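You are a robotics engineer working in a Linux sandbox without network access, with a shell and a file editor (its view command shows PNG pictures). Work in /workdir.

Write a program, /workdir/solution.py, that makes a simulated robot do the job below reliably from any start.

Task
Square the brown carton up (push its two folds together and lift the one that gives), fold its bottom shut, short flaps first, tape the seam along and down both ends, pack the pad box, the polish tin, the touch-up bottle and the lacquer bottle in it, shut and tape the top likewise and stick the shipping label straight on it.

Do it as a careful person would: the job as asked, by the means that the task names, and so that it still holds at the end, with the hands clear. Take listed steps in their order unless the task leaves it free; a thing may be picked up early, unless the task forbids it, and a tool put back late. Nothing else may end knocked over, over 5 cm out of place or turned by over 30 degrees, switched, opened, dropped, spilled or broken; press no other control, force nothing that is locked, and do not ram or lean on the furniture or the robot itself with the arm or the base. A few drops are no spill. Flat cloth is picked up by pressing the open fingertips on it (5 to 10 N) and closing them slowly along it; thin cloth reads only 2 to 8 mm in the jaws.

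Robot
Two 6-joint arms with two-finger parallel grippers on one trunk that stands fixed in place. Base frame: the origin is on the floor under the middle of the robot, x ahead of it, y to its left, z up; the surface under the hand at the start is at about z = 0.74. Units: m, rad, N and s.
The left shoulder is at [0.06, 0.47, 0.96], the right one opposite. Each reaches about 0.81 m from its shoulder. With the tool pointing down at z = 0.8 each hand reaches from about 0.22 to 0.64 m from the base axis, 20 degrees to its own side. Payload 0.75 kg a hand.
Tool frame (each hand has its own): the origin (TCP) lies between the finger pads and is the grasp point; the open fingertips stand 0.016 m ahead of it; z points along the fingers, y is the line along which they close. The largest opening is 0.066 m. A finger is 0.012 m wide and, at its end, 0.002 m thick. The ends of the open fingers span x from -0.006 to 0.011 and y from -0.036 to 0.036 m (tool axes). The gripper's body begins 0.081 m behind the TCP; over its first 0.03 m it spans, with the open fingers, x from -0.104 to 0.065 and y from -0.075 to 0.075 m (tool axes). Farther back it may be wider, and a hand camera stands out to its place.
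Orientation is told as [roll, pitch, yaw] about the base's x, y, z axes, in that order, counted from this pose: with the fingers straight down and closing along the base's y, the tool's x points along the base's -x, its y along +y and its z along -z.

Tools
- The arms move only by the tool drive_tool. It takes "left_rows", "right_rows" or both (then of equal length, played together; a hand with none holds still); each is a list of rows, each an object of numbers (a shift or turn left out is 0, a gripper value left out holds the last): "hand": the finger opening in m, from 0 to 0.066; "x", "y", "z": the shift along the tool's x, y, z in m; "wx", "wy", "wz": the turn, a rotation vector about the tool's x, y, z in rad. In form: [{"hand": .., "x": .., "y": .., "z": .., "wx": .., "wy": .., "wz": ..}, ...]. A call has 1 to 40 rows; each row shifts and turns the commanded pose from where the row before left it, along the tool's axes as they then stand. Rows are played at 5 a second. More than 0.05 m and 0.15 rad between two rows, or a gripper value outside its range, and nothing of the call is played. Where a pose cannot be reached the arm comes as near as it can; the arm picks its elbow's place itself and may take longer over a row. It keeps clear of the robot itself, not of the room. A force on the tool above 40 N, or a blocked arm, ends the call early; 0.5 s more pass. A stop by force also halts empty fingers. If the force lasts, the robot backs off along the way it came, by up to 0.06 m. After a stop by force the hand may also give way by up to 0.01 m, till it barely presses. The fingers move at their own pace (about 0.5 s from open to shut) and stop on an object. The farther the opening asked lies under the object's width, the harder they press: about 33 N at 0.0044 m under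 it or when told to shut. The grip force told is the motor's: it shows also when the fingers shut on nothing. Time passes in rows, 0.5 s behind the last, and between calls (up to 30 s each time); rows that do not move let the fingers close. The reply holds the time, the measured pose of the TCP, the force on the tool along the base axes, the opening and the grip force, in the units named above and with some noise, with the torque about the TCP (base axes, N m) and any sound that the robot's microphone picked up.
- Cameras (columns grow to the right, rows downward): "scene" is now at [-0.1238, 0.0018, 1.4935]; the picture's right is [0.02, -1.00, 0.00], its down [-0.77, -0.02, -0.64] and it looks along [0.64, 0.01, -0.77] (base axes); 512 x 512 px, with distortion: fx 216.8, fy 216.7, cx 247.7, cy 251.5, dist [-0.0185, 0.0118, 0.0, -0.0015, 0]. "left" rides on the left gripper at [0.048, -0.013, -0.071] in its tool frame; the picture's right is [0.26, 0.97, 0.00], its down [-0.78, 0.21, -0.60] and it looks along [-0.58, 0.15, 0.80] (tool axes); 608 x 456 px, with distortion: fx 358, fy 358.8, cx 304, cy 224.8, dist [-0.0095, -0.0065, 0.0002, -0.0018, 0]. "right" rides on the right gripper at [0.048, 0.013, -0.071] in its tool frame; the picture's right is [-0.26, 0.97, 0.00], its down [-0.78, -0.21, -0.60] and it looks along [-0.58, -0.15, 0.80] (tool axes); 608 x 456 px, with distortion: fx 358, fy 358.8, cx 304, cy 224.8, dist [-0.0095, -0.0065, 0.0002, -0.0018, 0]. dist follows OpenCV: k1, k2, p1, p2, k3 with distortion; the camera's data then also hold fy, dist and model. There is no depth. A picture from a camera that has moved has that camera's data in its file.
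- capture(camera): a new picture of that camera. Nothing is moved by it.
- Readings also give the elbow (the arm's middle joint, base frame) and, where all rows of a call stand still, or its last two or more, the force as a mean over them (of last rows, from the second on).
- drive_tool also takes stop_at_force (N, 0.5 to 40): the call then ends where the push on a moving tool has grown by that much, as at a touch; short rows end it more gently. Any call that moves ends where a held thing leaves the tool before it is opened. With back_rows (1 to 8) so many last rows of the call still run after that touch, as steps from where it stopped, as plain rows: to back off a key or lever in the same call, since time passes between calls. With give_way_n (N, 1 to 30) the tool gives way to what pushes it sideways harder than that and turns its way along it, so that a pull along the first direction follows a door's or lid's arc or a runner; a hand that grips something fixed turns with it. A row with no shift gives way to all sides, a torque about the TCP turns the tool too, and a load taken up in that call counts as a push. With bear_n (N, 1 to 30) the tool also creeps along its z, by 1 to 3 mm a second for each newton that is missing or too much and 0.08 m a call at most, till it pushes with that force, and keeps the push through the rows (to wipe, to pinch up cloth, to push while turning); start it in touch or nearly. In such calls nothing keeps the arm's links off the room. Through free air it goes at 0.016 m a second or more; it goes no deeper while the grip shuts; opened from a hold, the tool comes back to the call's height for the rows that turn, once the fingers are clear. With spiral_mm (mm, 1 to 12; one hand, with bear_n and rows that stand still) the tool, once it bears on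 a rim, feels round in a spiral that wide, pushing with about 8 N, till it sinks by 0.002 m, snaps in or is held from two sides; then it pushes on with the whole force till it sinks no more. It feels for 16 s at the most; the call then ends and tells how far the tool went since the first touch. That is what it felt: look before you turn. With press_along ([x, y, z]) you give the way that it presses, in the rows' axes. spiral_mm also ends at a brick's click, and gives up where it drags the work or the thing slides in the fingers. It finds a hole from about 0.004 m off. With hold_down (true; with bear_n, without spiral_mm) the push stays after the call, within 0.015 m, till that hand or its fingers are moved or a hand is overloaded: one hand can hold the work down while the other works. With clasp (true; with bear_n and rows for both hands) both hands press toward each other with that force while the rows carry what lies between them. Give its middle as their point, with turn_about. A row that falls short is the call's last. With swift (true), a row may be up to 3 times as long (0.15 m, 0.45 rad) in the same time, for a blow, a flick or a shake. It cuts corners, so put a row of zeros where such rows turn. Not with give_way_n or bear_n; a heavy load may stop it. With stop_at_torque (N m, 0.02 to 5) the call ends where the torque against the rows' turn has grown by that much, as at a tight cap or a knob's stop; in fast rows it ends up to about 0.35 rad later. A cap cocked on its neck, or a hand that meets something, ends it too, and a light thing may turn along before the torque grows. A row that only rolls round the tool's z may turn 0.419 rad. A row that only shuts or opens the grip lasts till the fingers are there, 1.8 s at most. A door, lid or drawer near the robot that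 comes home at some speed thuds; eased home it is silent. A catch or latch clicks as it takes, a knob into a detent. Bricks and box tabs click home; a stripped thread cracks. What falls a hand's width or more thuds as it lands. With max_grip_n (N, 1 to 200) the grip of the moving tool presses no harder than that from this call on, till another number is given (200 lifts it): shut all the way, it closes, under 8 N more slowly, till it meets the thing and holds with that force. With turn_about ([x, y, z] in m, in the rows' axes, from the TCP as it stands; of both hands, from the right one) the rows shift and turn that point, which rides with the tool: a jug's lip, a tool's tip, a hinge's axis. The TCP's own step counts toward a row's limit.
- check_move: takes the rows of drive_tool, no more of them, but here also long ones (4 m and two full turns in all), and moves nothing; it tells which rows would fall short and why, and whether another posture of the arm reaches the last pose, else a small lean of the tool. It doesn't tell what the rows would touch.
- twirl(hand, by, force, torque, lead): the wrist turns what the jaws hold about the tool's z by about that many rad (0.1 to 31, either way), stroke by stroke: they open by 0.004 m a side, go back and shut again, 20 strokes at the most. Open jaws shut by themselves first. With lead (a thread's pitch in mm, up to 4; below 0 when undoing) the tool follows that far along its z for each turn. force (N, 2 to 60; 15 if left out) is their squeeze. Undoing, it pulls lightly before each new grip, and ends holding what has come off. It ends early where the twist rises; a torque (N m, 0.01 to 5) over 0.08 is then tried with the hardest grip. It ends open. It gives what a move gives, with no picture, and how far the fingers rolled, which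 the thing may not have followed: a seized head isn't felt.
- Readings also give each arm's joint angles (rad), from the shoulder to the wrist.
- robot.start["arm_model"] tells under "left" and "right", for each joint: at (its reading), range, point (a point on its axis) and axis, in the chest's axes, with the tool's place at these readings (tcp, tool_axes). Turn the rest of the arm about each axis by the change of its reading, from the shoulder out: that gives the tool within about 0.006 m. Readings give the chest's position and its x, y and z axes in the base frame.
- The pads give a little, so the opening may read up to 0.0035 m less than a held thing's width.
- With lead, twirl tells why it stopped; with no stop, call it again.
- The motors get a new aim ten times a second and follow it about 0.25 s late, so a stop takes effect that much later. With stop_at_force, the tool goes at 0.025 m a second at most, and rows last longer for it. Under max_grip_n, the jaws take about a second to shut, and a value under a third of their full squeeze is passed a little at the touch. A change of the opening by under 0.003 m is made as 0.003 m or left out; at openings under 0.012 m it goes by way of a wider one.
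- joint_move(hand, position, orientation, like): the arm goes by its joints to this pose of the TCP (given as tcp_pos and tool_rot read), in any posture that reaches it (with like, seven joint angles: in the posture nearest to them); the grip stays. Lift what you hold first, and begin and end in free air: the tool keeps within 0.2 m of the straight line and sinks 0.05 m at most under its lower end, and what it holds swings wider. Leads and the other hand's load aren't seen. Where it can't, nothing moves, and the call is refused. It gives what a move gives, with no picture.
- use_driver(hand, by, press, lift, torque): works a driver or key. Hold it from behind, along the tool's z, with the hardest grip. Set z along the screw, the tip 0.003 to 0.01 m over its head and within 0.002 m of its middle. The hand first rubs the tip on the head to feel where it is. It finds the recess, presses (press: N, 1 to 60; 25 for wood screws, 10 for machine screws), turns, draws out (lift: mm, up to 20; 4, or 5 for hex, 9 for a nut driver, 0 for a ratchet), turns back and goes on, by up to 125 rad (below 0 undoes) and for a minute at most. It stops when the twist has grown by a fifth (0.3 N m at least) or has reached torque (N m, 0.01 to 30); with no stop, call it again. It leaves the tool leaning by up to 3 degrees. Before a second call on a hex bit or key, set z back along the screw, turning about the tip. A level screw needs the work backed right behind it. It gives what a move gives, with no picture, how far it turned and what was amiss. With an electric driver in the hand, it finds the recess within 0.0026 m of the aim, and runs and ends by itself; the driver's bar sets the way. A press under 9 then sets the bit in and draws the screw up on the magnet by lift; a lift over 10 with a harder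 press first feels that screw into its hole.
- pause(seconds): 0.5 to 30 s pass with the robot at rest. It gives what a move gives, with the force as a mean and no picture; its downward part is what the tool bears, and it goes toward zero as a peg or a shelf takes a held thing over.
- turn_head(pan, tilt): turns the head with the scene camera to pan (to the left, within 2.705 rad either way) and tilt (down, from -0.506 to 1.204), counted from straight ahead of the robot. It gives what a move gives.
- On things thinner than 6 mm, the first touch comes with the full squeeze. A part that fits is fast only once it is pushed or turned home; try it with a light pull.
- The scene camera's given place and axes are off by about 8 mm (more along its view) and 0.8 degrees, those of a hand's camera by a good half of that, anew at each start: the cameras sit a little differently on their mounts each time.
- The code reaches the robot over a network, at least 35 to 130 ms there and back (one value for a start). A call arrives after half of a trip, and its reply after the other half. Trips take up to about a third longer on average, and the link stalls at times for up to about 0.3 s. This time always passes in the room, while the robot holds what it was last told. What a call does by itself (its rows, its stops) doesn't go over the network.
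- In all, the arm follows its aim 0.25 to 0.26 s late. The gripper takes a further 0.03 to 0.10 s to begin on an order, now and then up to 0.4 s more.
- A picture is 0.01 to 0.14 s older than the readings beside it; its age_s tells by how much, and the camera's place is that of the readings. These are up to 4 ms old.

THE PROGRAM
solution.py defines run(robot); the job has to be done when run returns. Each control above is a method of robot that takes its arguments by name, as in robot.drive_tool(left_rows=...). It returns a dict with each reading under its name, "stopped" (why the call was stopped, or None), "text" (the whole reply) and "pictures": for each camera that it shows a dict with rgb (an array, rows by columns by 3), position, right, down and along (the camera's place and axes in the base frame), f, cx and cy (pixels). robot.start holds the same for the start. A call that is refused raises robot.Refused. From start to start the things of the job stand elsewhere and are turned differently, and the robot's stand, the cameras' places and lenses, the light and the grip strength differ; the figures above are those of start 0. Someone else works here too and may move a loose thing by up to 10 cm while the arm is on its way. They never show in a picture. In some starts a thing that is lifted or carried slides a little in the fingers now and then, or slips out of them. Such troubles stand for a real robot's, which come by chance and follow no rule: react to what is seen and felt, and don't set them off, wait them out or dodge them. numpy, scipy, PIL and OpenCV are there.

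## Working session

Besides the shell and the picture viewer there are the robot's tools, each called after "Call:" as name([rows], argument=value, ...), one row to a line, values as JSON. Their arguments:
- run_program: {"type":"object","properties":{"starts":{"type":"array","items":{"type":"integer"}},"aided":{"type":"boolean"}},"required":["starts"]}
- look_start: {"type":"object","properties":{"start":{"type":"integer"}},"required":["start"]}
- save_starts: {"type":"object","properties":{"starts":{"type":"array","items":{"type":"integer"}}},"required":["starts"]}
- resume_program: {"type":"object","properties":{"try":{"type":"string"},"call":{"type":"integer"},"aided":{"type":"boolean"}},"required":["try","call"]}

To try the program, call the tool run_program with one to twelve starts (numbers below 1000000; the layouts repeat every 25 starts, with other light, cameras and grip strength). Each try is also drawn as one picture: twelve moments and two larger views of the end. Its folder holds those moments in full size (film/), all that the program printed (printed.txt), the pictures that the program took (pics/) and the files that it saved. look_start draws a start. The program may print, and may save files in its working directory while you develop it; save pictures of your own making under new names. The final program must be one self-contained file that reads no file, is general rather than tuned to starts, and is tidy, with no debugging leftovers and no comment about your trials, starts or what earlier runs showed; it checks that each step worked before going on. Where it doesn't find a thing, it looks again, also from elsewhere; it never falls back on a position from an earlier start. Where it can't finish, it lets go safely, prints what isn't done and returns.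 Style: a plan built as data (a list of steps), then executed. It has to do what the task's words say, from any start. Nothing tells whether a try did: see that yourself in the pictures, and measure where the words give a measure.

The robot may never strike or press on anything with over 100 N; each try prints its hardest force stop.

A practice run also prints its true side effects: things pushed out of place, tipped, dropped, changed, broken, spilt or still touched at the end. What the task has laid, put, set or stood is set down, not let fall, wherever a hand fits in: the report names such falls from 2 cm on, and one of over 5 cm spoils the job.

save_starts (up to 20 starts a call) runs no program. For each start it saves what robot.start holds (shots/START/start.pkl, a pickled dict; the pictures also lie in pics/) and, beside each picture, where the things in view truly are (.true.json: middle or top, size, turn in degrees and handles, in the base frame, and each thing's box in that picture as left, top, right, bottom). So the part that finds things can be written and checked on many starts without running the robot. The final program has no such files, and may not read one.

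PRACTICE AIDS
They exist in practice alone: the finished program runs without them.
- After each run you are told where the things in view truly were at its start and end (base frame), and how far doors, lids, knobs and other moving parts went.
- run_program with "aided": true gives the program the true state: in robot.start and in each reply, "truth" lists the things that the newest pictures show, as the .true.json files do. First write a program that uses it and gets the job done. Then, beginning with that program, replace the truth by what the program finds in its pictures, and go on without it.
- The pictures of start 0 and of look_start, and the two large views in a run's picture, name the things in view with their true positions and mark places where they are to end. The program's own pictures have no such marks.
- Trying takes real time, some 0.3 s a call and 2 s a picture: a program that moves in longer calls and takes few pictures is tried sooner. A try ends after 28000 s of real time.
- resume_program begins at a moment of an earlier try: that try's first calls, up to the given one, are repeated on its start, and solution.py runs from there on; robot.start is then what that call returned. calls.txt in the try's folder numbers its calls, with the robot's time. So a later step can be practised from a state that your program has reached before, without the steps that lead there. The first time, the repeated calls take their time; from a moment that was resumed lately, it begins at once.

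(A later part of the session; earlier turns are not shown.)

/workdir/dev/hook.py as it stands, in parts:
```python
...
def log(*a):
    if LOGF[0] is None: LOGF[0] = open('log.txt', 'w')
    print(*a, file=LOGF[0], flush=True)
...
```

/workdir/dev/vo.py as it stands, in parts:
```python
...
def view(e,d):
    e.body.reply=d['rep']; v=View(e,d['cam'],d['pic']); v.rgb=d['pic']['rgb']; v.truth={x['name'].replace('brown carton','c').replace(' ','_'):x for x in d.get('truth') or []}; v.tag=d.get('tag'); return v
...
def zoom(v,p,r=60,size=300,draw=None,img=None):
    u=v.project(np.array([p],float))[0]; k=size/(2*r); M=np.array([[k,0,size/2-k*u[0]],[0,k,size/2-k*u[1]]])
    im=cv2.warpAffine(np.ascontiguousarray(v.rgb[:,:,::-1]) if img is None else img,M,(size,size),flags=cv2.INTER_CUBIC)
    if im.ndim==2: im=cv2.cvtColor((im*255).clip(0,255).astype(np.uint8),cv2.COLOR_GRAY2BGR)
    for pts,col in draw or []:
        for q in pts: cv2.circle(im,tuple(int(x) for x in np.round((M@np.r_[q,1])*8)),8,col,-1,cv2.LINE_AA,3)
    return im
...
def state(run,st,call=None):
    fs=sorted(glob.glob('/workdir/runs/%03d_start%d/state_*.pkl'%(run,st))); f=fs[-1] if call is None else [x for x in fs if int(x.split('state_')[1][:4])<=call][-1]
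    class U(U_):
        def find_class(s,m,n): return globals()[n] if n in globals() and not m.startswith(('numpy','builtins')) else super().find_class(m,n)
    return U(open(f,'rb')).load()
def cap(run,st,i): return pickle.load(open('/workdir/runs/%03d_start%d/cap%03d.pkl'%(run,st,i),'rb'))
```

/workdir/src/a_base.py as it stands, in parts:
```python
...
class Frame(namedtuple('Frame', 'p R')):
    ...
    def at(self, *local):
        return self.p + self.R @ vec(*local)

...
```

```bash
cd /workdir && cat > dev/rips.py <<'E'
import re,sys,glob
for f in sorted(g for r in sys.argv[1:] for g in glob.glob('runs/%s_start*/log.txt'%r)):
    out=[];n=0;on=False
    for l in open(f):
        if l.startswith('##'): on='tape the' in l
        if not on: continue
        if 'heard:' in l: n+=l.count('rip'); sn='snap' in l
        m=re.search(r' roll (\S+) .*ROLLER \((.*?)\)',l)
        if m:
            k=list(map(float,m.group(1).split(','))); t=m.group(2).split()
            if k[0]==-0.13:
                if out: print(f[5:16],' '.join(out),'=',tot)
                out=[];tot=0;n=0
            tot+=n
            if k[0]>-0.118: out.append(('%s'%t[0] if int(t[2])>8 and abs(int(t[0]))<110 else 'z%s'%t[2])+'*'*n)
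            n=0
    if out: print(f[5:16],' '.join(out),'=',tot)
E
python3 dev/rips.py 081 | cut -c1-190
```

```text
081_start0/ z-41* z-10* z1 -91* -97 -95 -92 -72* -43** -23* 2* 17* 36** 63* 84* z-7* z-14* z-41* z30* = 17
081_start0/ z-41* z-13* z0 -86* -92 -92 -91 -75* -40** -18* 2* 20** 42* 66* 83* z-4* z-9* z-39* z32* = 17
081_start11 z-42* z-11* z-1 -93 -96* -77* -42** -23* 4* 6** 37** 58* 79* z-6* z-16* z-46* z26 = 17
081_start11 z-40* z-13* z2 -94 -96* -81* -46** -26* 3* 3* 37** 56* 78* z-9* z-21* z-46* z21** = 18
081_start13 z-44* z-11 z-10** z-4 -91* -92 -92 -88 -68* -37** -24* -3* 11* 36** 58* 79* z-9* z-23* z-51* z22 = 17
081_start13 z-42 z-47* z-16 z-14** z0 -94* -94 -93 -91 -71* -40** -25* -4* 15* 39** 59* 80* z-5* z-21* z-48* z26 = 17
081_start16 z-38* z-8 z-9*** z2 -92 -98* -79* -44** -24* -3* 14* 34* 61** 82* z-7* z-16* z-43* z30 = 18
081_start16 z-41* z-13* z4 -88* -94 -93 -92 -69* -38** -24* 2* 16* 40** 61* 82* z-12* z-19* z-38* z27* = 17
081_start17 z-41 z-43 z-44* z-14 z-13 z-13** z-5 -90* -93 -93 -90 -64** -41* -26* -4* 4* 34* 54** 75* z-12* z-26* z-55* z14 = 17
081_start17 z-42 z-44* z-16 z-11* z-9* -89 -93* -75* -41** -20* -8* 7* 34* 51* 75** z-12* z-30* z-54* z20* = 18
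081_start21 z-41* z-8* z-1 -93* z-3 z-9 z-11 z-8* z-8 z-13 z-18 z-8 z-12 z-17 z-8 z-11 z-16 z-4 z-9 z-14 z-6 z-9 z-14 z4 z6 z6 -109 -109 z14 = 4
081_start21 z-44* z-13* z-3 -88* -93 -93 -90 -71* -38** -22* -6* 16* 34** 59* 82* z-9* z-19* z-45* z27 = 16
081_start21 z-46* z-15* z-8 -92* -93 -94 -93 -71* -41* -28* -5* 11* 39** 56* 82** z-10 z-23* z-43* z22** = 17
081_start22 z-42* z-6* z-6 -87 -91* -78* -42** -21* 5* 14 16 18 41** 56* 81* z-11 z-17* z-45* z29 = 14
081_start22 z-40* z-7* z-4 -94 -99* -76* -44** -22* 0* 10* 42** 61* 80* z-7* z-15* z-46* z27** = 18
081_start3/ z-40 z-42 z-44* z-12 z-9* z0 -91 z-1* z-7 z-11 z-16 z-9 z-13 z-18 z-10 z-14 z-18 z-11 z-14 z-20 z-10 z-14 z-18 z-11 z-17 z-19 z-9 z-15 z-20 z-11 z-15 z-20 = 3
081_start3/ z-41* z-7 z-8*** z2 -90* -92 -93 -91 -68 -62* -43** -22* -4* 15* 36* 60** 83* z-9* z-23* z-48* z26 = 18
081_start3/ z-39 z-43** z-13 z-1** z1 -91 -95 -92 -93 -71 -70 -65 = 4
081_start3/ z-41* z-6 z-10** z0 -92 -96 -95 -91 -69 -61 -57 = 3
081_start3/ z-41* z-10* z5 -90 -96* -77* -43** -24* 1* 16* 37* 66* 79* z-10* z-25* z-49* z25 = 15
081_start5/ z-42* z-9* z2 -85 -92* -79* -38** -20* 2** 9 16 9 34** 58* 79* z-8 z-16* z-45* z26 = 15
081_start8/ z-41* z-9* z-3 -94 -95* -82 -68* -42** -25* 0* 9* 37** 61* 82* z-6* z-15* z-41* z27* = 17
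081_start8/ z-40* z-14* z3 -95* z7 z-7 z-1 z-1 z-8 z-13 = 3
081_start8/ z-41 z-42** z-14 z-10** z0 -99 z-5 z-9 z-12 z3 z-9 z-13 = 4
081_start8/ z-42* z-13 z-10* z-1 -91 z-4 z-9 z-10 z-3 z-10 z-14 = 2
081_start8/ z-42 z-43 z-47 z-16 z-11 z-8 = 0
081_start9/ z-40 z-43* z-10* z-1 -90 -93* -79* -41** -27* 8* 5** 39** 59* 80* z-10* z-18* z-44* z26 = 17
081_start9/ z-43* z-13* z-2 -88 -91* -83 -65* -42** -20* -3* 6* 39** 58* 75* z-13* z-26* z-46* z19* = 17
```

```bash
cd /workdir && for s in 3; do echo "=== $s"; awk '/^## tape the top/{p=1} /^## (turn|stick)/{p=0} p' runs/081_start$s/log.txt | grep -v -E 'meas |take_gun' | sed -E 's/(fb|kb|lb|lw|rb|ft|kt|lt|rt)=[-0-9]+ //g; s/c\([-0-9 ]*\) y[-0-9]+ t90//; s/op \([0-9 ]*\)//' | cut -c1-170 | head -78; done
```

```text
=== 3
## tape the top #910 c239 t=1761
   fit #933 c244 measure_grasp sup 0.74 seen 179 [ 0.004 -0.038 -0.012 -0.002  0.    -0.   ]
   fit #937 c245 confirm_carton sup 0.67 seen 48 [-0.005  0.002 -0.338]
   fit #939 c247 measure_grasp sup 0.69 seen 167 [-0.002  0.018 -0.006 -0.     0.002 -0.001]
   #940 c247 roll -0.13,-0.043,92,0,0 mid(349 1 792)  | miss (0 0 -3) (-4 -8 -5)  ROLLER (-131 3 -42) pitch 91 roll 1 yaw 1 | mine (-129 1 -46)
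   #945 c247 lay_tape 0.065,0,0,20 mid(350 0 792)  | miss (-1 1 0) (-9 -4 -1)  ROLLER (-134 8 -40) pitch 90 roll 1 yaw 2 | mine (-131 2 -43)
   #946 c247 roll -0.118,-0.043,92,0,0 mid(350 0 792)  | miss (-3 1 1) (-9 -4 -1)  ROLLER (-124 9 -39) pitch 90 roll 1 yaw 1 | mine (-121 3 -42)
   #947 c247 roll -0.115,-0.043,92,5.5,0 mid(350 0 792)  | miss (7 5 2) (-9 -4 -1)  ROLLER (-117 5 -39) pitch 88 roll 1 yaw 0 | mine (-106 0 -41)
   > #948 heard: rip, rip | sweep<roll
   #948 c247 roll -0.115,-0.043,92,6.6,0 mid(350 0 792)  | miss (12 7 3) (-9 -4 -1)  ROLLER (-116 5 -43) pitch 87 roll 0 yaw 0 | mine (-99 -2 -42)
   #949 c247 roll -0.115,-0.012,92,5.5,1 mid(350 0 792)  | miss (11 8 2) (-8 -4 -1)  ROLLER (-116 7 -13) pitch 87 roll 0 yaw 0 | mine (-98 1 -12)
   > #950 heard: rip, rip | sweep<roll
   #950 c247 roll -0.115,-0.012,92,6.6,1.2 mid(350 1 792)  | miss (13 9 10) (-8 -4 -1)  ROLLER (-114 5 -1) pitch 87 roll 0 yaw 0 | mine (-94 -2 0)
   #951 c247 roll -0.115,-0.004,92,0,1 mid(350 1 792)  | miss (0 3 5) (-8 -4 -1)  ROLLER (-117 9 1) pitch 90 roll 0 yaw 1 | mine (-114 1 0)
   #952 c247 roll -0.088,0.012,92,0,-7 mid(351 1 792)  | miss (1 4 -1) (-8 -4 -1)  ROLLER (-91 14 12) pitch 90 roll 1 yaw 0 | mine (-86 4 11)
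   #953 c247 roll -0.091,0.012,92,0,-14 mid(351 1 792)  | miss (-3 4 -3) (-8 -4 -1)  ROLLER (-95 15 11) pitch 91 roll 3 yaw 1 | mine (-94 1 9)
   #954 c247 roll -0.091,0.012,92,0,-16.8 mid(351 1 792)  | miss (-4 4 -3) (-8 -4 -1)  ROLLER (-92 16 12) pitch 91 roll 4 yaw 0 | mine (-94 0 9)
   #955 c247 roll -0.091,0.012,92,0,-20.3 mid(351 1 792)  | miss (-7 3 -3) (-8 -4 -1)  ROLLER (-93 15 12) pitch 91 roll 4 yaw 0 | mine (-93 0 9)
   #956 c247 roll -0.069,0.012,88,0,-14 mid(351 1 792)  | miss (-7 3 -2) (-8 -4 -1)  ROLLER (-71 20 12) pitch 87 roll 4 yaw 0 | mine (-72 4 9)
   #957 c247 roll -0.069,0.012,88,0,-16.8 mid(351 1 792)  | miss (-9 3 -3) (-8 -4 -1)  ROLLER (-70 21 12) pitch 87 roll 6 yaw 0 | mine (-70 0 9)
   #958 c247 roll -0.069,0.012,88,0,-20.3 mid(351 1 792)  | miss (-9 4 -4) (-8 -4 -1)  ROLLER (-65 25 13) pitch 88 roll 7 yaw 0 | mine (-69 1 8)
   FAIL #958 c247 the tape does not take on the lid @ tape_seam>lay_tape
   LET GO #958 c247 t=1853
   > #964 heard: snap | travel<put_gun_back
   fit #974 c250 attempt sup 0.83 seen 582 [ 0.002 -0.001  0.623 92.309 98.954 53.794 85.404 53.76 ]
   LOOK #974 c250 (346 1 842) y44.5 [92 99 54 85 54] | true mid(351 1 792) 
   FAIL check #974 c250
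   fit #998 c255 measure_grasp sup 0.69 seen 177 [ 0.006 -0.026 -0.014 -0.     0.001 -0.002]
   fit #1002 c256 confirm_carton sup 0.73 seen 52 [-0.005  0.002 -0.564]
   fit #1004 c258 measure_grasp sup 0.71 seen 171 [-0.004  0.035 -0.008 -0.     0.001 -0.002]
   #1005 c258 roll -0.13,-0.043,92,0,0 mid(351 1 792)  | miss (2 1 -2) (-5 -8 -4)  ROLLER (-129 4 -41) pitch 91 roll 1 yaw 1 | mine (-127 -1 -45)
   #1010 c258 lay_tape 0.065,0,0,20 mid(352 0 792)  | miss (-1 0 6) (-9 -5 -1)  ROLLER (-135 8 -33) pitch 90 roll 0 yaw 0 | mine (-133 -2 -37)
   #1011 c258 roll -0.118,-0.043,92,0,0 mid(352 0 792)  | miss (-3 0 -1) (-9 -5 -1)  ROLLER (-122 9 -40) pitch 91 roll 1 yaw 2 | mine (-120 2 -44)
   > #1012 heard: rip | sweep<roll
   #1012 c258 roll -0.115,-0.043,92,5.5,0 mid(352 1 792)  | miss (5 5 -1) (-9 -5 -1)  ROLLER (-116 12 -41) pitch 89 roll 1 yaw 0 | mine (-106 1 -43)
   #1013 c258 roll -0.115,-0.012,92,5.5,1 mid(352 1 792)  | miss (6 6 3) (-8 -5 -1)  ROLLER (-115 6 -6) pitch 89 roll 0 yaw 0 | mine (-104 -1 -8)
   > #1014 heard: rip, rip | sweep<roll
   #1014 c258 roll -0.115,-0.012,92,6.6,1.2 mid(352 1 792)  | miss (11 8 3) (-8 -5 -1)  ROLLER (-117 6 -10) pitch 87 roll 0 yaw 0 | mine (-96 -2 -10)
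   #1015 c258 roll -0.115,-0.004,92,0,1 mid(352 1 792)  | miss (-3 1 3) (-8 -5 -1)  ROLLER (-121 11 0) pitch 90 roll 1 yaw 2 | mine (-115 2 -2)
   #1016 c258 roll -0.088,0.012,92,0,-7 mid(352 1 792)  | miss (1 3 -2) (-8 -5 -1)  ROLLER (-92 13 11) pitch 90 roll 1 yaw 0 | mine (-85 3 10)
   #1017 c258 roll -0.091,0.012,92,0,-14 mid(352 1 792)  | miss (-4 2 -4) (-8 -5 -1)  ROLLER (-96 12 12) pitch 92 roll 3 yaw 2 | mine (-97 1 8)
   #1018 c258 roll -0.091,0.012,92,0,-16.8 mid(352 1 792)  | miss (-7 2 -4) (-8 -5 -1)  ROLLER (-95 14 11) pitch 91 roll 4 yaw 2 | mine (-95 1 8)
   #1019 c258 roll -0.091,0.012,92,0,-20.3 mid(352 1 792)  | miss (-10 2 -4) (-8 -5 -1)  ROLLER (-91 17 12) pitch 91 roll 4 yaw 0 | mine (-93 1 8)
   #1020 c258 roll -0.069,0.012,88,0,-14 mid(352 1 792)  | miss (-8 2 -4) (-8 -5 -1)  ROLLER (-69 16 12) pitch 88 roll 4 yaw 2 | mine (-72 4 8)
   #1021 c258 roll -0.069,0.012,88,0,-16.8 mid(352 1 792)  | miss (-9 1 -6) (-8 -5 -1)  ROLLER (-61 18 12) pitch 90 roll 5 yaw 0 | mine (-69 1 6)
   #1022 c258 roll -0.069,0.012,88,0,-20.3 mid(352 1 792)  | miss (-9 2 -8) (-8 -5 -1)  ROLLER (-57 25 13) pitch 91 roll 7 yaw 0 | mine (-70 3 4)
   FAIL #1022 c258 the tape does not take on the lid @ tape_seam>lay_tape
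   LET GO #1022 c258 t=1981
   > #1028 heard: snap | travel<put_gun_back
   fit #1038 c261 attempt sup 0.85 seen 586 [  0.002  -0.002   0.828  92.432 103.987  52.916  85.917  53.926]
   LOOK #1038 c261 (348 0 842) y45.4 [ 92 104  53  86  54] | true mid(352 1 792) 
   FAIL check #1038 c261
   fit #1060 c266 measure_grasp sup 0.69 seen 177 [ 0.004 -0.027 -0.015 -0.001  0.    -0.002]
   fit #1063 c267 confirm_carton sup 0.72 seen 58 [-0.004  0.002  0.022]
   fit #1065 c269 measure_grasp sup 0.71 seen 175 [-0.006  0.033 -0.008 -0.     0.001 -0.002]
   #1066 c269 roll -0.13,-0.043,92,0,0 mid(352 1 792)  | miss (0 1 -2) (-5 -8 -3)  ROLLER (-129 5 -41) pitch 91 roll 1 yaw 1 | mine (-127 1 -45)
   #1071 c269 lay_tape 0.065,0,0,20 mid(352 1 792)  | miss (0 -1 2) (-9 -4 -1)  ROLLER (-133 4 -38) pitch 91 roll 0 yaw 0 | mine (-131 -1 -41)
   #1072 c269 roll -0.118,-0.043,92,0,0 mid(352 1 792)  | miss (-3 -2 0) (-9 -4 -1)  ROLLER (-123 5 -39) pitch 90 roll 0 yaw 0 | mine (-122 0 -43)
   > #1073 heard: rip | sweep<roll
   #1073 c269 roll -0.115,-0.043,92,5.5,0 mid(353 1 792)  | miss (9 4 -1) (-9 -4 -1)  ROLLER (-114 4 -41) pitch 89 roll 1 yaw -2 | mine (-106 -3 -44)
   > #1074 heard: rip | sweep<roll
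   #1074 c269 roll -0.115,-0.012,92,5.5,1 mid(353 1 792)  | miss (10 6 0) (-9 -4 -1)  ROLLER (-115 9 -10) pitch 88 roll 1 yaw -2 | mine (-103 1 -12)
   #1075 c269 roll -0.115,-0.004,92,0,1 mid(353 1 792)  | miss (0 1 7) (-9 -4 -1)  ROLLER (-121 6 5) pitch 89 roll 0 yaw 0 | mine (-115 -2 3)
   #1076 c269 roll -0.088,0.012,92,0,-7 mid(353 1 792)  | miss (2 2 -3) (-9 -4 -1)  ROLLER (-90 9 11) pitch 90 roll 1 yaw 0 | mine (-87 1 9)
   > #1077 heard: rip | sweep<roll
   #1077 c269 roll -0.091,0.012,92,0,-14 mid(353 1 792)  | miss (-2 1 -3) (-9 -4 -1)  ROLLER (-96 9 11) pitch 91 roll 1 yaw 0 | mine (-95 3 8)
   > #1078 heard: rip | sweep<roll
   #1078 c269 roll -0.069,0.012,88,0,-14 mid(353 1 792)  | miss (-7 -1 -3) (-9 -4 -1)  ROLLER (-77 12 11) pitch 86 roll 2 yaw 0 | mine (-77 3 9)
   #1079 c269 lay_tape -0.03,-0.16,0.05,0 mid(353 1 792)  | miss (-7 0 -3) (-1 -6 -5)  ROLLER (-76 12 11) pitch 86 roll 2 yaw 0 | mine (-76 4 9)
   > #1080 heard: rip, rip | sweep<roll
   #1080 c269 roll -0.047,0.012,80.3,0,-14 mid(353 1 792)  | miss (-6 0 -3) (-2 -6 -4)  ROLLER (-43 9 12) pitch 79 roll 2 yaw -1 | mine (-43 0 9)
   > #1081 heard: rip | sweep<roll
   #1081 c269 roll -0.025,0.012,72.7,0,-13.4 mid(353 1 792)  | miss (-5 0 -3) (-2 -6 -4)  ROLLER (-24 8 12) pitch 72 roll 2 yaw 0 | mine (-23 -1 9)
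   > #1082 heard: rip | sweep<roll
   #1082 c269 roll -0.003,0.012,65,0,-12.5 mid(353 1 792)  | miss (-3 1 -2) (-2 -7 -4)  ROLLER (1 8 11) pitch 65 roll 1 yaw 2 | mine (2 0 9)
   > #1083 heard: rip | sweep<roll
   #1083 c269 roll 0.019,0.012,58.4,0,-11.6 mid(353 1 792)  | miss (-1 0 -3) (-2 -6 -3)  ROLLER (16 5 11) pitch 57 roll 1 yaw 1 | mine (19 -3 8)
   > #1084 heard: rip | sweep<roll
```

```bash
cd /workdir && cat dev/vo.py | sed -n 1,64p; cat src/c_see.py
```

```text
# offline vision harness: exec after src
import glob,pickle,sys,time,os
for f in sorted(glob.glob('/workdir/src/*.py')): exec(compile(open(f).read(),f,'exec'))
np.set_printoptions(suppress=True,linewidth=200,precision=4)
def caps(run,st='*'): return [pickle.load(open(f,'rb')) for f in sorted(glob.glob(glob.glob('/workdir/runs/%03d_start%s'%(run,st))[0]+'/cap*.pkl'))]
def startof(n): return pickle.load(open('/workdir/shots/%d/start.pkl'%n,'rb'))
class R_: pass
def eyes_for(n):
    r=R_(); r.start=startof(n); return Eyes(Body(r))
def view(e,d):
    e.body.reply=d['rep']; v=View(e,d['cam'],d['pic']); v.rgb=d['pic']['rgb']; v.truth={x['name'].replace('brown carton','c').replace(' ','_'):x for x in d.get('truth') or []}; v.tag=d.get('tag'); return v
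def shot(n):
    e=eyes_for(n); s=e.body.reply; import json
    t=json.load(open(glob.glob('/workdir/shots/%d/pics/*scene.true.json'%n)[0]))
    return e,view(e,dict(rep=s,cam='scene',pic=s['pictures']['scene'],truth=t if isinstance(t,list) else t['things']))
def zoom(v,p,r=60,size=300,draw=None,img=None):
    u=v.project(np.array([p],float))[0]; k=size/(2*r); M=np.array([[k,0,size/2-k*u[0]],[0,k,size/2-k*u[1]]])
    im=cv2.warpAffine(np.ascontiguousarray(v.rgb[:,:,::-1]) if img is None else img,M,(size,size),flags=cv2.INTER_CUBIC)
    if im.ndim==2: im=cv2.cvtColor((im*255).clip(0,255).astype(np.uint8),cv2.COLOR_GRAY2BGR)
    for pts,col in draw or []:
        for q in pts: cv2.circle(im,tuple(int(x) for x in np.round((M@np.r_[q,1])*8)),8,col,-1,cv2.LINE_AA,3)
    return im
def sheet(ims,cols):
    ims=list(ims)
    while len(ims)%cols: ims.append(ims[0]*0)
    cv2.imwrite('/tmp/m.png',np.vstack([np.hstack(ims[i:i+cols]) for i in range(0,len(ims),cols)]))
def true_flat(vs):
    t={}
    for v in vs: t.update(v.truth)
    a,c=(vec(*t[k]['centre']) for k in ('c_back_bottom_flap','c_back_top_flap')); yaw=azimuth_of(c-a)
    y2=t['c_inside']['yaw']+90; yaw=y2+np.clip(wrap(yaw-y2),-.5,.5)
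    ps=[vec(*t[k]['centre'])+heading(yaw+90)*d for k,d in (('c_back_wall',.1399),('c_left_wall',-.030),('c',0),('c_back_top_flap',.1399),('c_back_bottom_flap',.1399)) if k in t]
    p=np.mean(ps,0); return level(p[0],p[1],TABLE,yaw)
def outl(v,shape,r=2):
    o=Outline(v,shape,v.frame,4); c=corners_of(shape); u=v.project(o.points(c)); vis=np.isfinite(v.sample(o.colours,u[:,None])[:,0]); o.match(v,u,r); m=v.project(o.points(c)); return [(u[vis],(0,0,255)),(m-o.normals*o.errors(v,c,v.frame)[:,None],(0,255,0))]
def whole(v,draw,sc=.5):
    im=np.ascontiguousarray(v.rgb[:,:,::-1]).copy(); im[v.hidden]=im[v.hidden]//2+np.array([60,0,0],np.uint8)
    for pts,col in draw:
        for q in pts: cv2.circle(im,tuple(int(x) for x in np.round(q*8)),12,col,-1,cv2.LINE_AA,3)
    if v.camera=='scene': im=cv2.resize(im[130:358,96:400],(608,456))
    return cv2.resize(im,None,fx=sc,fy=sc,interpolation=cv2.INTER_AREA)
def rectify(v,frame,xs,ys,res,grid=.01):
    X,Y=np.meshgrid(np.arange(*xs,res),np.arange(ys[1],ys[0],-res)); u=v.project(frame.place(np.stack([X,Y,0*X],-1))).astype(np.float32)
    im=cv2.remap(np.ascontiguousarray(v.rgb[:,:,::-1]),u,None,cv2.INTER_CUBIC)
    for x in np.arange(math.ceil(xs[0]/grid),xs[1]/grid):
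        for y in np.arange(math.ceil(ys[0]/grid),ys[1]/grid): cv2.circle(im,(round((x*grid-xs[0])/res),round((ys[1]-y*grid)/res)),1,(255,0,0) if x==0 or y==0 else (0,200,255),-1)
    return im
def calibrated(run,st):
    e=eyes_for(st); C=caps(run,st); vs=[view(e,d) for d in C]; cal=[v for v in vs if v.tag in('cal','first','second')]; f,r=e.calibrate(cal,FLAT.shape,true_flat(cal))
    for v in vs: v.align(e.errors)
    return e,vs
def true_frame(t,name):
    x=t[name.replace(' ','_')]
    if 'gun' in name: return level(*x['centre'],x['yaw'])*level(.1415,-.0505,0,0)
    if 'label' in name: return level(*x['centre'],x['yaw']+90)
    return level(*x['centre'][:2],TABLE,x['yaw'])
class U_(pickle.Unpickler):
    def persistent_load(s, n): return globals()[n]
def state(run,st,call=None):
    fs=sorted(glob.glob('/workdir/runs/%03d_start%d/state_*.pkl'%(run,st))); f=fs[-1] if call is None else [x for x in fs if int(x.split('state_')[1][:4])<=call][-1]
    class U(U_):
        def find_class(s,m,n): return globals()[n] if n in globals() and not m.startswith(('numpy','builtins')) else super().find_class(m,n)
    return U(open(f,'rb')).load()
def cap(run,st,i): return pickle.load(open('/workdir/runs/%03d_start%d/cap%03d.pkl'%(run,st,i),'rb'))
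# ---------------------------------------------------------------- pictures

def ramp(values, low, high):
    return np.clip((values - low) / (high - low), 0, 1)


def camera_frame(picture):
    u, _, v = np.linalg.svd(np.c_[picture['right'], picture['down'], picture['along']])
    return Frame(vec(*picture['position']), u @ v)


def nudged(frame, change):
    """A frame turned by the first three numbers and shifted by the last three, in its own axes."""
    return frame * Frame(change[3:], turn(change[:3]))


HUES = {'card': (33, 7, 0.33), 'amber': (30, 10, 0.55), 'red': (359, 12, 0.55), 'yellow': (46, 6, 0.62),
        'teal': (196, 10, 0.42)}                    # hue, its tolerance, saturation


class View:
    """One picture, with the camera's true place and the parts of it that the robot hides."""

    def __init__(self, eyes, camera, picture):
        body = eyes.body
        self.camera = camera
        self.focus, self.centre = vec(picture['f'], picture['fy']), vec(picture['cx'], picture['cy'])
        self.distortion = vec(*picture['dist'])
        self.given = camera_frame(picture)
        self.joints = {side: arm.read_joints(body.reply) for side, arm in body.arms.items()}
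        self.openings = {side: body.opening(side) for side in SIDES}
        if camera in SIDES:
            self.mount = eyes.mounts[camera]
            self.joints[camera] = joints_near(camera, self.given * self.mount.inverse, self.joints[camera])
        self.misreadings = {side: misreading(side, q) for side, q in self.joints.items()}
        self.read_colours(picture['rgb'])
        self.align(eyes.errors)

    def joints_with(self, side, errors):
        return self.joints[side] + self.misreadings[side] @ errors[6:]

    def frame_with(self, errors):
        """The camera's place, given its mount's six errors and, on a hand, the arm's nine."""
        if self.camera not in SIDES:
            return nudged(self.given, errors)
        return nudged(posture(self.camera, self.joints_with(self.camera, errors)).tool * self.mount, errors[:6])

    def align(self, errors):
        self.frame = self.frame_with(errors[self.camera])
        self.maps = {}
        columns, rows = np.meshgrid(*(np.arange(1.5, count, 4) for count in self.size))
        pixels = np.c_[columns.ravel(), rows.ravel()]
        deck = FIXTURES[1]
        hidden = (np.abs(deck.frame.local(self.on_level(pixels, DECK))) <= deck.half + 0.002)[:, :2].all(1)
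        rays = self.rays(pixels)
        for side in SIDES:
            on_hand = hand_balls(self.openings[side])
            balls = arm_balls(side, self.joints_with(side, errors[side]), on_hand)
            if side == self.camera:
                balls = np.delete(balls, slice(8, len(on_hand)), axis=0)
            middles = self.frame.local(balls[:, :3])
            touch = np.sqrt(np.maximum((middles ** 2).sum(1) - (1.1 * balls[:, 3]) ** 2, 1e-6))
            hidden |= (rays @ middles.T > touch).any(1)
        self.hidden = cv2.resize(hidden.reshape(rows.shape).astype(np.uint8), self.size) > 0

    def project(self, points, frame=None):
        local = (frame or self.frame).local(points)
        flat = np.clip(local[..., :2] / np.maximum(local[..., 2:], 1e-3), -30, 30)
        x, y = flat[..., 0], flat[..., 1]
        k1, k2, p1, p2, _ = self.distortion
        r = np.minimum(x * x + y * y, 2.5)
        gain = 1 + k1 * r + k2 * r * r
        return np.stack([x * gain + 2 * p1 * x * y + p2 * (r + 2 * x * x),
                         y * gain + 2 * p2 * x * y + p1 * (r + 2 * y * y)], -1) * self.focus + self.centre

    def rays(self, pixels):
        """Unit vectors in the camera's axes."""
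        lens = np.c_[np.r_[np.diag(self.focus), [(0, 0)]], np.r_[self.centre, 1]]
        flat = cv2.undistortPoints(np.reshape(pixels, (-1, 1, 2)).astype(float), lens, self.distortion)[:, 0]
        rays = np.c_[flat, np.ones(len(flat))]
        return rays / np.linalg.norm(rays, axis=1, keepdims=True)

    def on_level(self, pixels, z):
        rays = self.rays(pixels) @ self.frame.R.T
        return self.frame.p + rays * (z - self.frame.p[2]) / np.minimum(rays[:, 2:], -1e-3)

    def scale(self, point):
        """Pixels to a metre at a point."""
        return self.focus[0] / max(self.frame.local(point)[2], 0.1)

    def read_colours(self, rgb):
        """Takes out the colour cast, going by the many grey things in view."""
        rgb = cv2.GaussianBlur(rgb.astype(np.float32), (0, 0), 0.6)
        some = rgb[::4, ::4].reshape(-1, 3)
        grey = some[(some.min(1) > 0.76 * some.max(1)) & (some.min(1) > 25) & (some.max(1) < 245)]
        rgb /= np.median(grey / grey.mean(1, keepdims=True), axis=0).astype(np.float32)
        self.hue, saturation, self.value = cv2.split(cv2.cvtColor(rgb, cv2.COLOR_RGB2HSV))
        self.saturation = saturation * self.value / (self.value + 10)
        self.size = self.hue.shape[::-1]

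    def likeness(self, colour):
        """For each pixel, how like that colour it is; not a number where the robot is in the way."""
        if colour not in self.maps:
            if colour in HUES:
                hue, tolerance, saturation = HUES[colour]
                like = ramp(self.saturation, 0.15 * saturation, saturation)
                like *= ramp(-np.abs(wrap(self.hue - hue)), -2 * tolerance, -tolerance)
            elif colour == 'dark':
                like = -np.log(self.value * (1 + 2 * ramp(self.saturation, 0.15, 0.65)) + 15)
            else:
                like = 1.5 * np.log(self.value * (1 - self.saturation) + 60)
                if colour == 'paper':
                    like = cv2.morphologyEx(like, cv2.MORPH_CLOSE, np.ones((5, 5) if self.camera in SIDES else (3, 3)))
            self.maps[colour] = np.where(self.hidden, np.nan, like).astype(np.float32)
        return self.maps[colour]

    def sample(self, colours, pixels):
        """Each row of `pixels` read in the likeness of its own colour."""
        values = np.empty(pixels.shape[:2], np.float32)
        for colour in set(colours):
            rows = colours == colour
            values[rows] = cv2.remap(self.likeness(colour), pixels[rows].astype(np.float32), None, cv2.INTER_LINEAR,
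                                     borderValue=math.nan)
        return values


# A shape is a list of convex parts, of which the later ones cover the earlier.
Part = namedtuple('Part', 'colour corners')
Fit = namedtuple('Fit', 'values support seen doubt')


def cuboid(colour, xs, ys, zs):
    return Part(colour, np.array(list(itertools.product(xs, ys, zs)), float))


def drum(colour, rings, x=0.0, y=0.0):
    """An upright round part, by the heights and radii of its rings."""
    return Part(colour, np.array([(x + r * cos(a), y + r * sin(a), z) for z, r in rings for a in range(0, 360, 15)]))


def placed(frame, shape):
    return [Part(part.colour, frame.place(part.corners)) for part in shape]


def corners_of(shape):
    return np.concatenate([part.corners for part in shape])


class Outline:
    """Points on the edges that a shape shows to a camera, each of them between two of its corners."""

    def __init__(self, view, shape, frame, spacing):
        corners = corners_of(shape)
        pixels, depths = view.project(corners, frame), frame.local(corners)[:, 2]
        hulls, samples, start = [], [np.zeros((0, 6))], 0
        for number, part in enumerate(shape):
            own = np.arange(start, start := start + len(part.corners))
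            first = own[cv2.convexHull(pixels[own].astype(np.float32), returnPoints=False)[:, 0]]
            second = np.roll(first, -1)
            runs = pixels[second] - pixels[first]
            lengths = np.linalg.norm(runs, axis=1) + 1e-6
            if depths[own].min() > 0.015:
                normals, ends = runs[:, ::-1] * (1, -1) / lengths[:, None], np.cumsum(lengths)
                marks = np.arange(spacing / 2, ends[-1], spacing)
                edge = np.searchsorted(ends, marks)
                samples.append(np.c_[first[edge], second[edge], 1 - (ends[edge] - marks) / lengths[edge],
                                     normals[edge], np.full(len(edge), number)])
                hulls.append((number, normals, (normals * pixels[first]).sum(1)))
        samples = np.concatenate(samples)
        self.ends, self.shares = samples[:, :2].astype(int), samples[:, 2:3]
        self.normals, owners = samples[:, 3:5], samples[:, 5].astype(int)
        self.colours = np.array([part.colour for part in shape])[owners]
        outside = view.project(self.points(corners), frame) + self.normals
        shown = (np.abs(outside - view.centre) < view.size).all(1)
        for number, normals, reaches in hulls:
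            covers = (owners < number) | ((owners > number) & (self.colours == shape[number].colour))
            shown &= ~(covers & (outside @ normals.T < reaches).all(1))
        self.keep(shown)

    def keep(self, chosen):
        self.ends, self.shares = self.ends[chosen], self.shares[chosen]
        self.normals, self.colours = self.normals[chosen], self.colours[chosen]

    def points(self, corners):
        return corners[self.ends[:, 0]] * (1 - self.shares) + corners[self.ends[:, 1]] * self.shares

    def match(self, view, pixels, radius):
        """Seeks the picture's edge across each point, keeps the points that have one and returns how many were in sight."""
        steps = np.arange(-math.ceil(radius) - 3, math.ceil(radius) + 3.1, 0.5)
        profiles = view.sample(self.colours, pixels[:, None] + steps[:, None] * self.normals[:, None])
        taps = np.arange(-2.5, 2.6, 0.5)
        taps *= np.exp(-taps ** 2 / 2)
        falls = np.lib.stride_tricks.sliding_window_view(profiles, len(taps), axis=1) @ (-2 * taps / np.abs(taps).sum())
        steps, middle = steps[5:-5], falls[:, 1:-1]
        in_sight = np.isfinite(falls[:, len(steps) // 2])
        peaks = (middle >= falls[:, :-2]) & (middle > falls[:, 2:]) & (middle > 0.12)
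        merits = np.where(peaks, np.minimum(middle, 0.6) * (1 - 0.5 * np.abs(steps[1:-1]) / (radius + 1)), 0)
        best, rows = merits.argmax(1) + 1, np.arange(len(falls))
        before, at, after = (falls[rows, best + i] for i in (-1, 0, 1))
        found = in_sight & (merits.max(1, initial=0) > 0)
        offsets = steps[best] + 0.25 * (after - before) / np.maximum(2 * at - before - after, 1e-6)
        self.targets = ((pixels * self.normals).sum(1) + offsets)[found]
        self.keep(found)
        return in_sight.sum()

    def errors(self, view, corners, frame):
        return (view.project(self.points(corners), frame) * self.normals).sum(1) - self.targets


def fit(views, model, guess, spread, radii, start=None):
    """The numbers for which `model`, giving a shape and the cameras' places, agrees best with the views.

    They are taken to lie about `spread` from `guess`; edges are sought within each of the `radii` in turn.
    """
    guess, spread = vec(*guess), vec(*spread)
    values = guess if start is None else start
    for radius in radii:
        shape, frames = model(values)
        corners, matches, seen = corners_of(shape), [], 0
        for number, (view, frame) in enumerate(zip(views, frames)):
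            outline = Outline(view, shape, frame, 5 if view.camera in SIDES else 2.5)
            reach = max(radius * view.scale(corners.mean(0)), 2)
            seen += outline.match(view, view.project(outline.points(corners), frame), reach)
            matches.append((number, outline, max(reach / 5, 0.7)))

        def misfit(trial):
            trial_shape, trial_frames = model(trial)
            trial_corners = corners_of(trial_shape)
            errors = np.concatenate([outline.errors(views[number], trial_corners, trial_frames[number]) / tolerance
                                     for number, outline, tolerance in matches])
            return np.r_[np.sign(errors) * np.sqrt(np.log1p(errors ** 2)), 2 * (trial - guess) / spread]

        result = least_squares(misfit, values, x_scale=spread, max_nfev=6, ftol=1e-3)
        values = result.x
    agreeing = (np.abs(result.fun[:-len(guess)]) < 1.3).sum()
    return Fit(values, agreeing / max(seen, 1), seen, 2 * np.sqrt(np.diag(np.linalg.inv(result.jac.T @ result.jac))))


def seek(views, shape, around, radius, step, turns=(0,)):
    """The place near `around`, turned by one of `turns`, where a shape's outline stands out best; with its score."""
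    marks = np.arange(-(radius // step), radius // step + 1) * step
    shifts = np.array([(x, y, 0) for x in marks for y in marks])
    size = np.ptp(corners_of(shape), axis=0).max()
    best = -math.inf, around
    for angle in turns:
        frame = around.moved(ZERO, angle)
        parts, total, seen, wanted = placed(frame, shape), np.zeros(len(shifts)), 0, 1
        for view in views:
            scale = view.scale(frame.p)
            outline = Outline(view, parts, view.frame, max(size * scale / 20, 1.5))
            pixels = view.project(outline.points(corners_of(parts))[:, None] + shifts)
            across = outline.normals[:, None] * max(0.8 * step * scale, 1.2)
            contrast = view.sample(outline.colours, pixels - across) - view.sample(outline.colours, pixels + across)
            total += np.nansum(np.tanh(contrast / 0.25), axis=0)
            seen, wanted = seen + np.isfinite(contrast).sum(0), max(wanted, len(contrast))
        scores = total / (0.5 * wanted + 0.75 * seen)
        if scores.max() > best[0]:
            best = scores.max(), frame.moved(shifts[scores.argmax()])
    return best


def blobs(view, colour, size, z):
    """Where, on a level, the view shows patches of this colour and size; the plainest first."""
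    like = view.likeness(colour)
    like = np.where(np.isnan(like), np.nanmedian(like), like)
    width = 0.3 * size * view.scale(view.on_level(view.centre, z)[0])
    patches = cv2.GaussianBlur(like, (0, 0), width) - cv2.GaussianBlur(like, (0, 0), 2.5 * width)
    rows, columns = np.nonzero((patches == cv2.dilate(patches, np.ones((5, 5)))) & (patches > 0.02))
    order = np.argsort(-patches[rows, columns])
    return view.on_level(np.c_[columns, rows][order], z) if len(order) else np.zeros((0, 3))


class Eyes:
    """The three cameras, and where to hold the hands so that theirs see a thing."""

    def __init__(self, body):
        self.body = body
        self.errors = {'scene': np.zeros(6), 'left': np.zeros(15), 'right': np.zeros(15)}
        self.mounts = {side: arm.read_tool(body.reply).inverse * camera_frame(body.reply['pictures'][side])
                       for side, arm in body.arms.items()}

    def snap(self, camera):
        if not self.body.at_rest:
            self.body.wait(0.6)
        return View(self, camera, self.body.robot.capture(camera=camera)['pictures'][camera])

    def calibrate(self, views, shape, frame):
        """Finds the errors of the joints and the cameras' mounts from views of a known shape near `frame`."""
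        def errors_in(values):
            return {'scene': values[3:9], 'left': values[9:24], 'right': values[24:]}

        def model(values):
            errors = errors_in(values)
            return (placed(frame * level(*values[:2], 0, values[2]), shape),
                    [view.frame_with(errors[view.camera]) for view in views])

        values = np.r_[ZERO, self.errors['scene'], self.errors['left'], self.errors['right']]
        on_hand = [0.008] * 3 + [0.005] * 3 + [0.03, 0.01, 0.02, 0.08, 0.08, 0.08] + [0.008, 0.008, 0.004]
        spread = [0.015, 0.015, 3] + [0.012] * 3 + [0.008] * 3 + on_hand * 2
        for radii in ((0.09, 0.06, 0.045, 0.03), (0.045, 0.03, 0.015, 0.007), (0.015, 0.007, 0.003, 0.002)):
            result = fit(views, model, values * 0, spread, radii, start=values)
            values = result.values
            for view in views:
                view.align(errors_in(values))
        self.errors = errors_in(values)
        for side, arm in self.body.arms.items():
            read, arm.errors = arm.as_read(arm.q), self.errors[side][6:]
            arm.q = arm.as_true(read)
        return frame * level(*values[:2], 0, values[2]), result.support

    def stance(self, side, target, direction, distance):
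        """Joint angles from which the camera sees `target` past the fingertips, with a chance roll; or None."""
        body, mount = self.body, self.mounts[side]
        sight = Frame(mount.p, axes_from(mount.R[:, 2] + 0.4 * UP, mount.R[:, 0]))
        tool = Frame(target - unit(direction) * distance, axes_from(direction, body.random.normal(size=3))) * sight.inverse
        q, least = best_start(side, [tool])
        usable = least > 0.12 and q[2] > 0.8 and abs(q[3]) < 1.7 and abs(q[4]) > 0.2 and body.room(side, q, WIDE).min() > 0.035
        return q if usable else None

    def go(self, stances):
        self.body.travel({side: [Way(*posture(side, q).tool, None if self.body.arms[side].load.balls.size else WIDE)]
                          for side, q in stances.items()})

    def near_stance(self, side, target, direction, distance):
        """A stance that looks about that way, and is not far to go to."""
        arm, found = self.body.arms[side], []
        for spread in np.linspace(0.01, 0.5, 1200):
            q = self.stance(side, target, unit(direction) + self.body.random.normal(0, spread, 3),
                            distance * (1 + self.body.random.uniform(0, 1.5 * spread)))
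            if q is not None:
                found.append((np.abs(q - arm.q).max() + abs(q[5]) + 8 * spread, q))
            if len(found) == 12:
                break
        require(found, f'the {side} camera cannot be brought to bear')
        return min(found, key=lambda option: option[0])[1]

    def peer(self, side, target, direction, distance):
        self.go({side: self.near_stance(side, target, direction, distance)})
        return self.snap(side)

    def circle(self, side, target, count):
        """Pictures of one place from postures that differ as much as they can."""
        random = self.body.random
        options = [q for _ in range(2500) if (q := self.stance(
            side, target, heading(random.uniform(0, 360)) * random.uniform(0, 1) - UP, random.uniform(0.26, 0.38)))
            is not None and q[4] > 0 and abs(q[5]) < 2.4]
        require(len(options) > count, f'the {side} camera cannot be brought to bear')
        options, chosen = np.array(options), [self.body.arms[side].q]
        for _ in range(count):
            apart = np.linalg.norm((options[:, None] - chosen) * (2, 2, 2, 1, 1.5, 0.6), axis=2).min(1)
            chosen.append(options[apart.argmax()])
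        views, q, chosen = [], chosen[0], chosen[1:]
        while chosen:
            q = chosen.pop(int(np.abs(np.array(chosen) - q).max(1).argmin()))
            self.go({side: q})
            views.append(self.snap(side))
        return views
```

```bash
cd /workdir && export OMP_NUM_THREADS=1 OPENBLAS_NUM_THREADS=1 && cat > /tmp/a.py <<'E'
exec(open('dev/vo.py').read())
job,_=state(81,3,910); e=job.eyes
ims=[]
for i in (245,246):
    d=cap(81,3,i); v=view(e,d); print(d['cam'],d['tag'])
    im=np.ascontiguousarray(v.rgb[:,:,::-1])
    if v.camera=='scene':
        ims.append(zoom(v,job.carton.at(-.1,0,0),r=60,size=456))
    else: ims.append(im)
cv2.imwrite('/tmp/m.png',np.hstack(ims))
E
python3 /tmp/a.py
```

```text
left measure_grasp<lay_tape
scene measure_grasp<lay_tape
```

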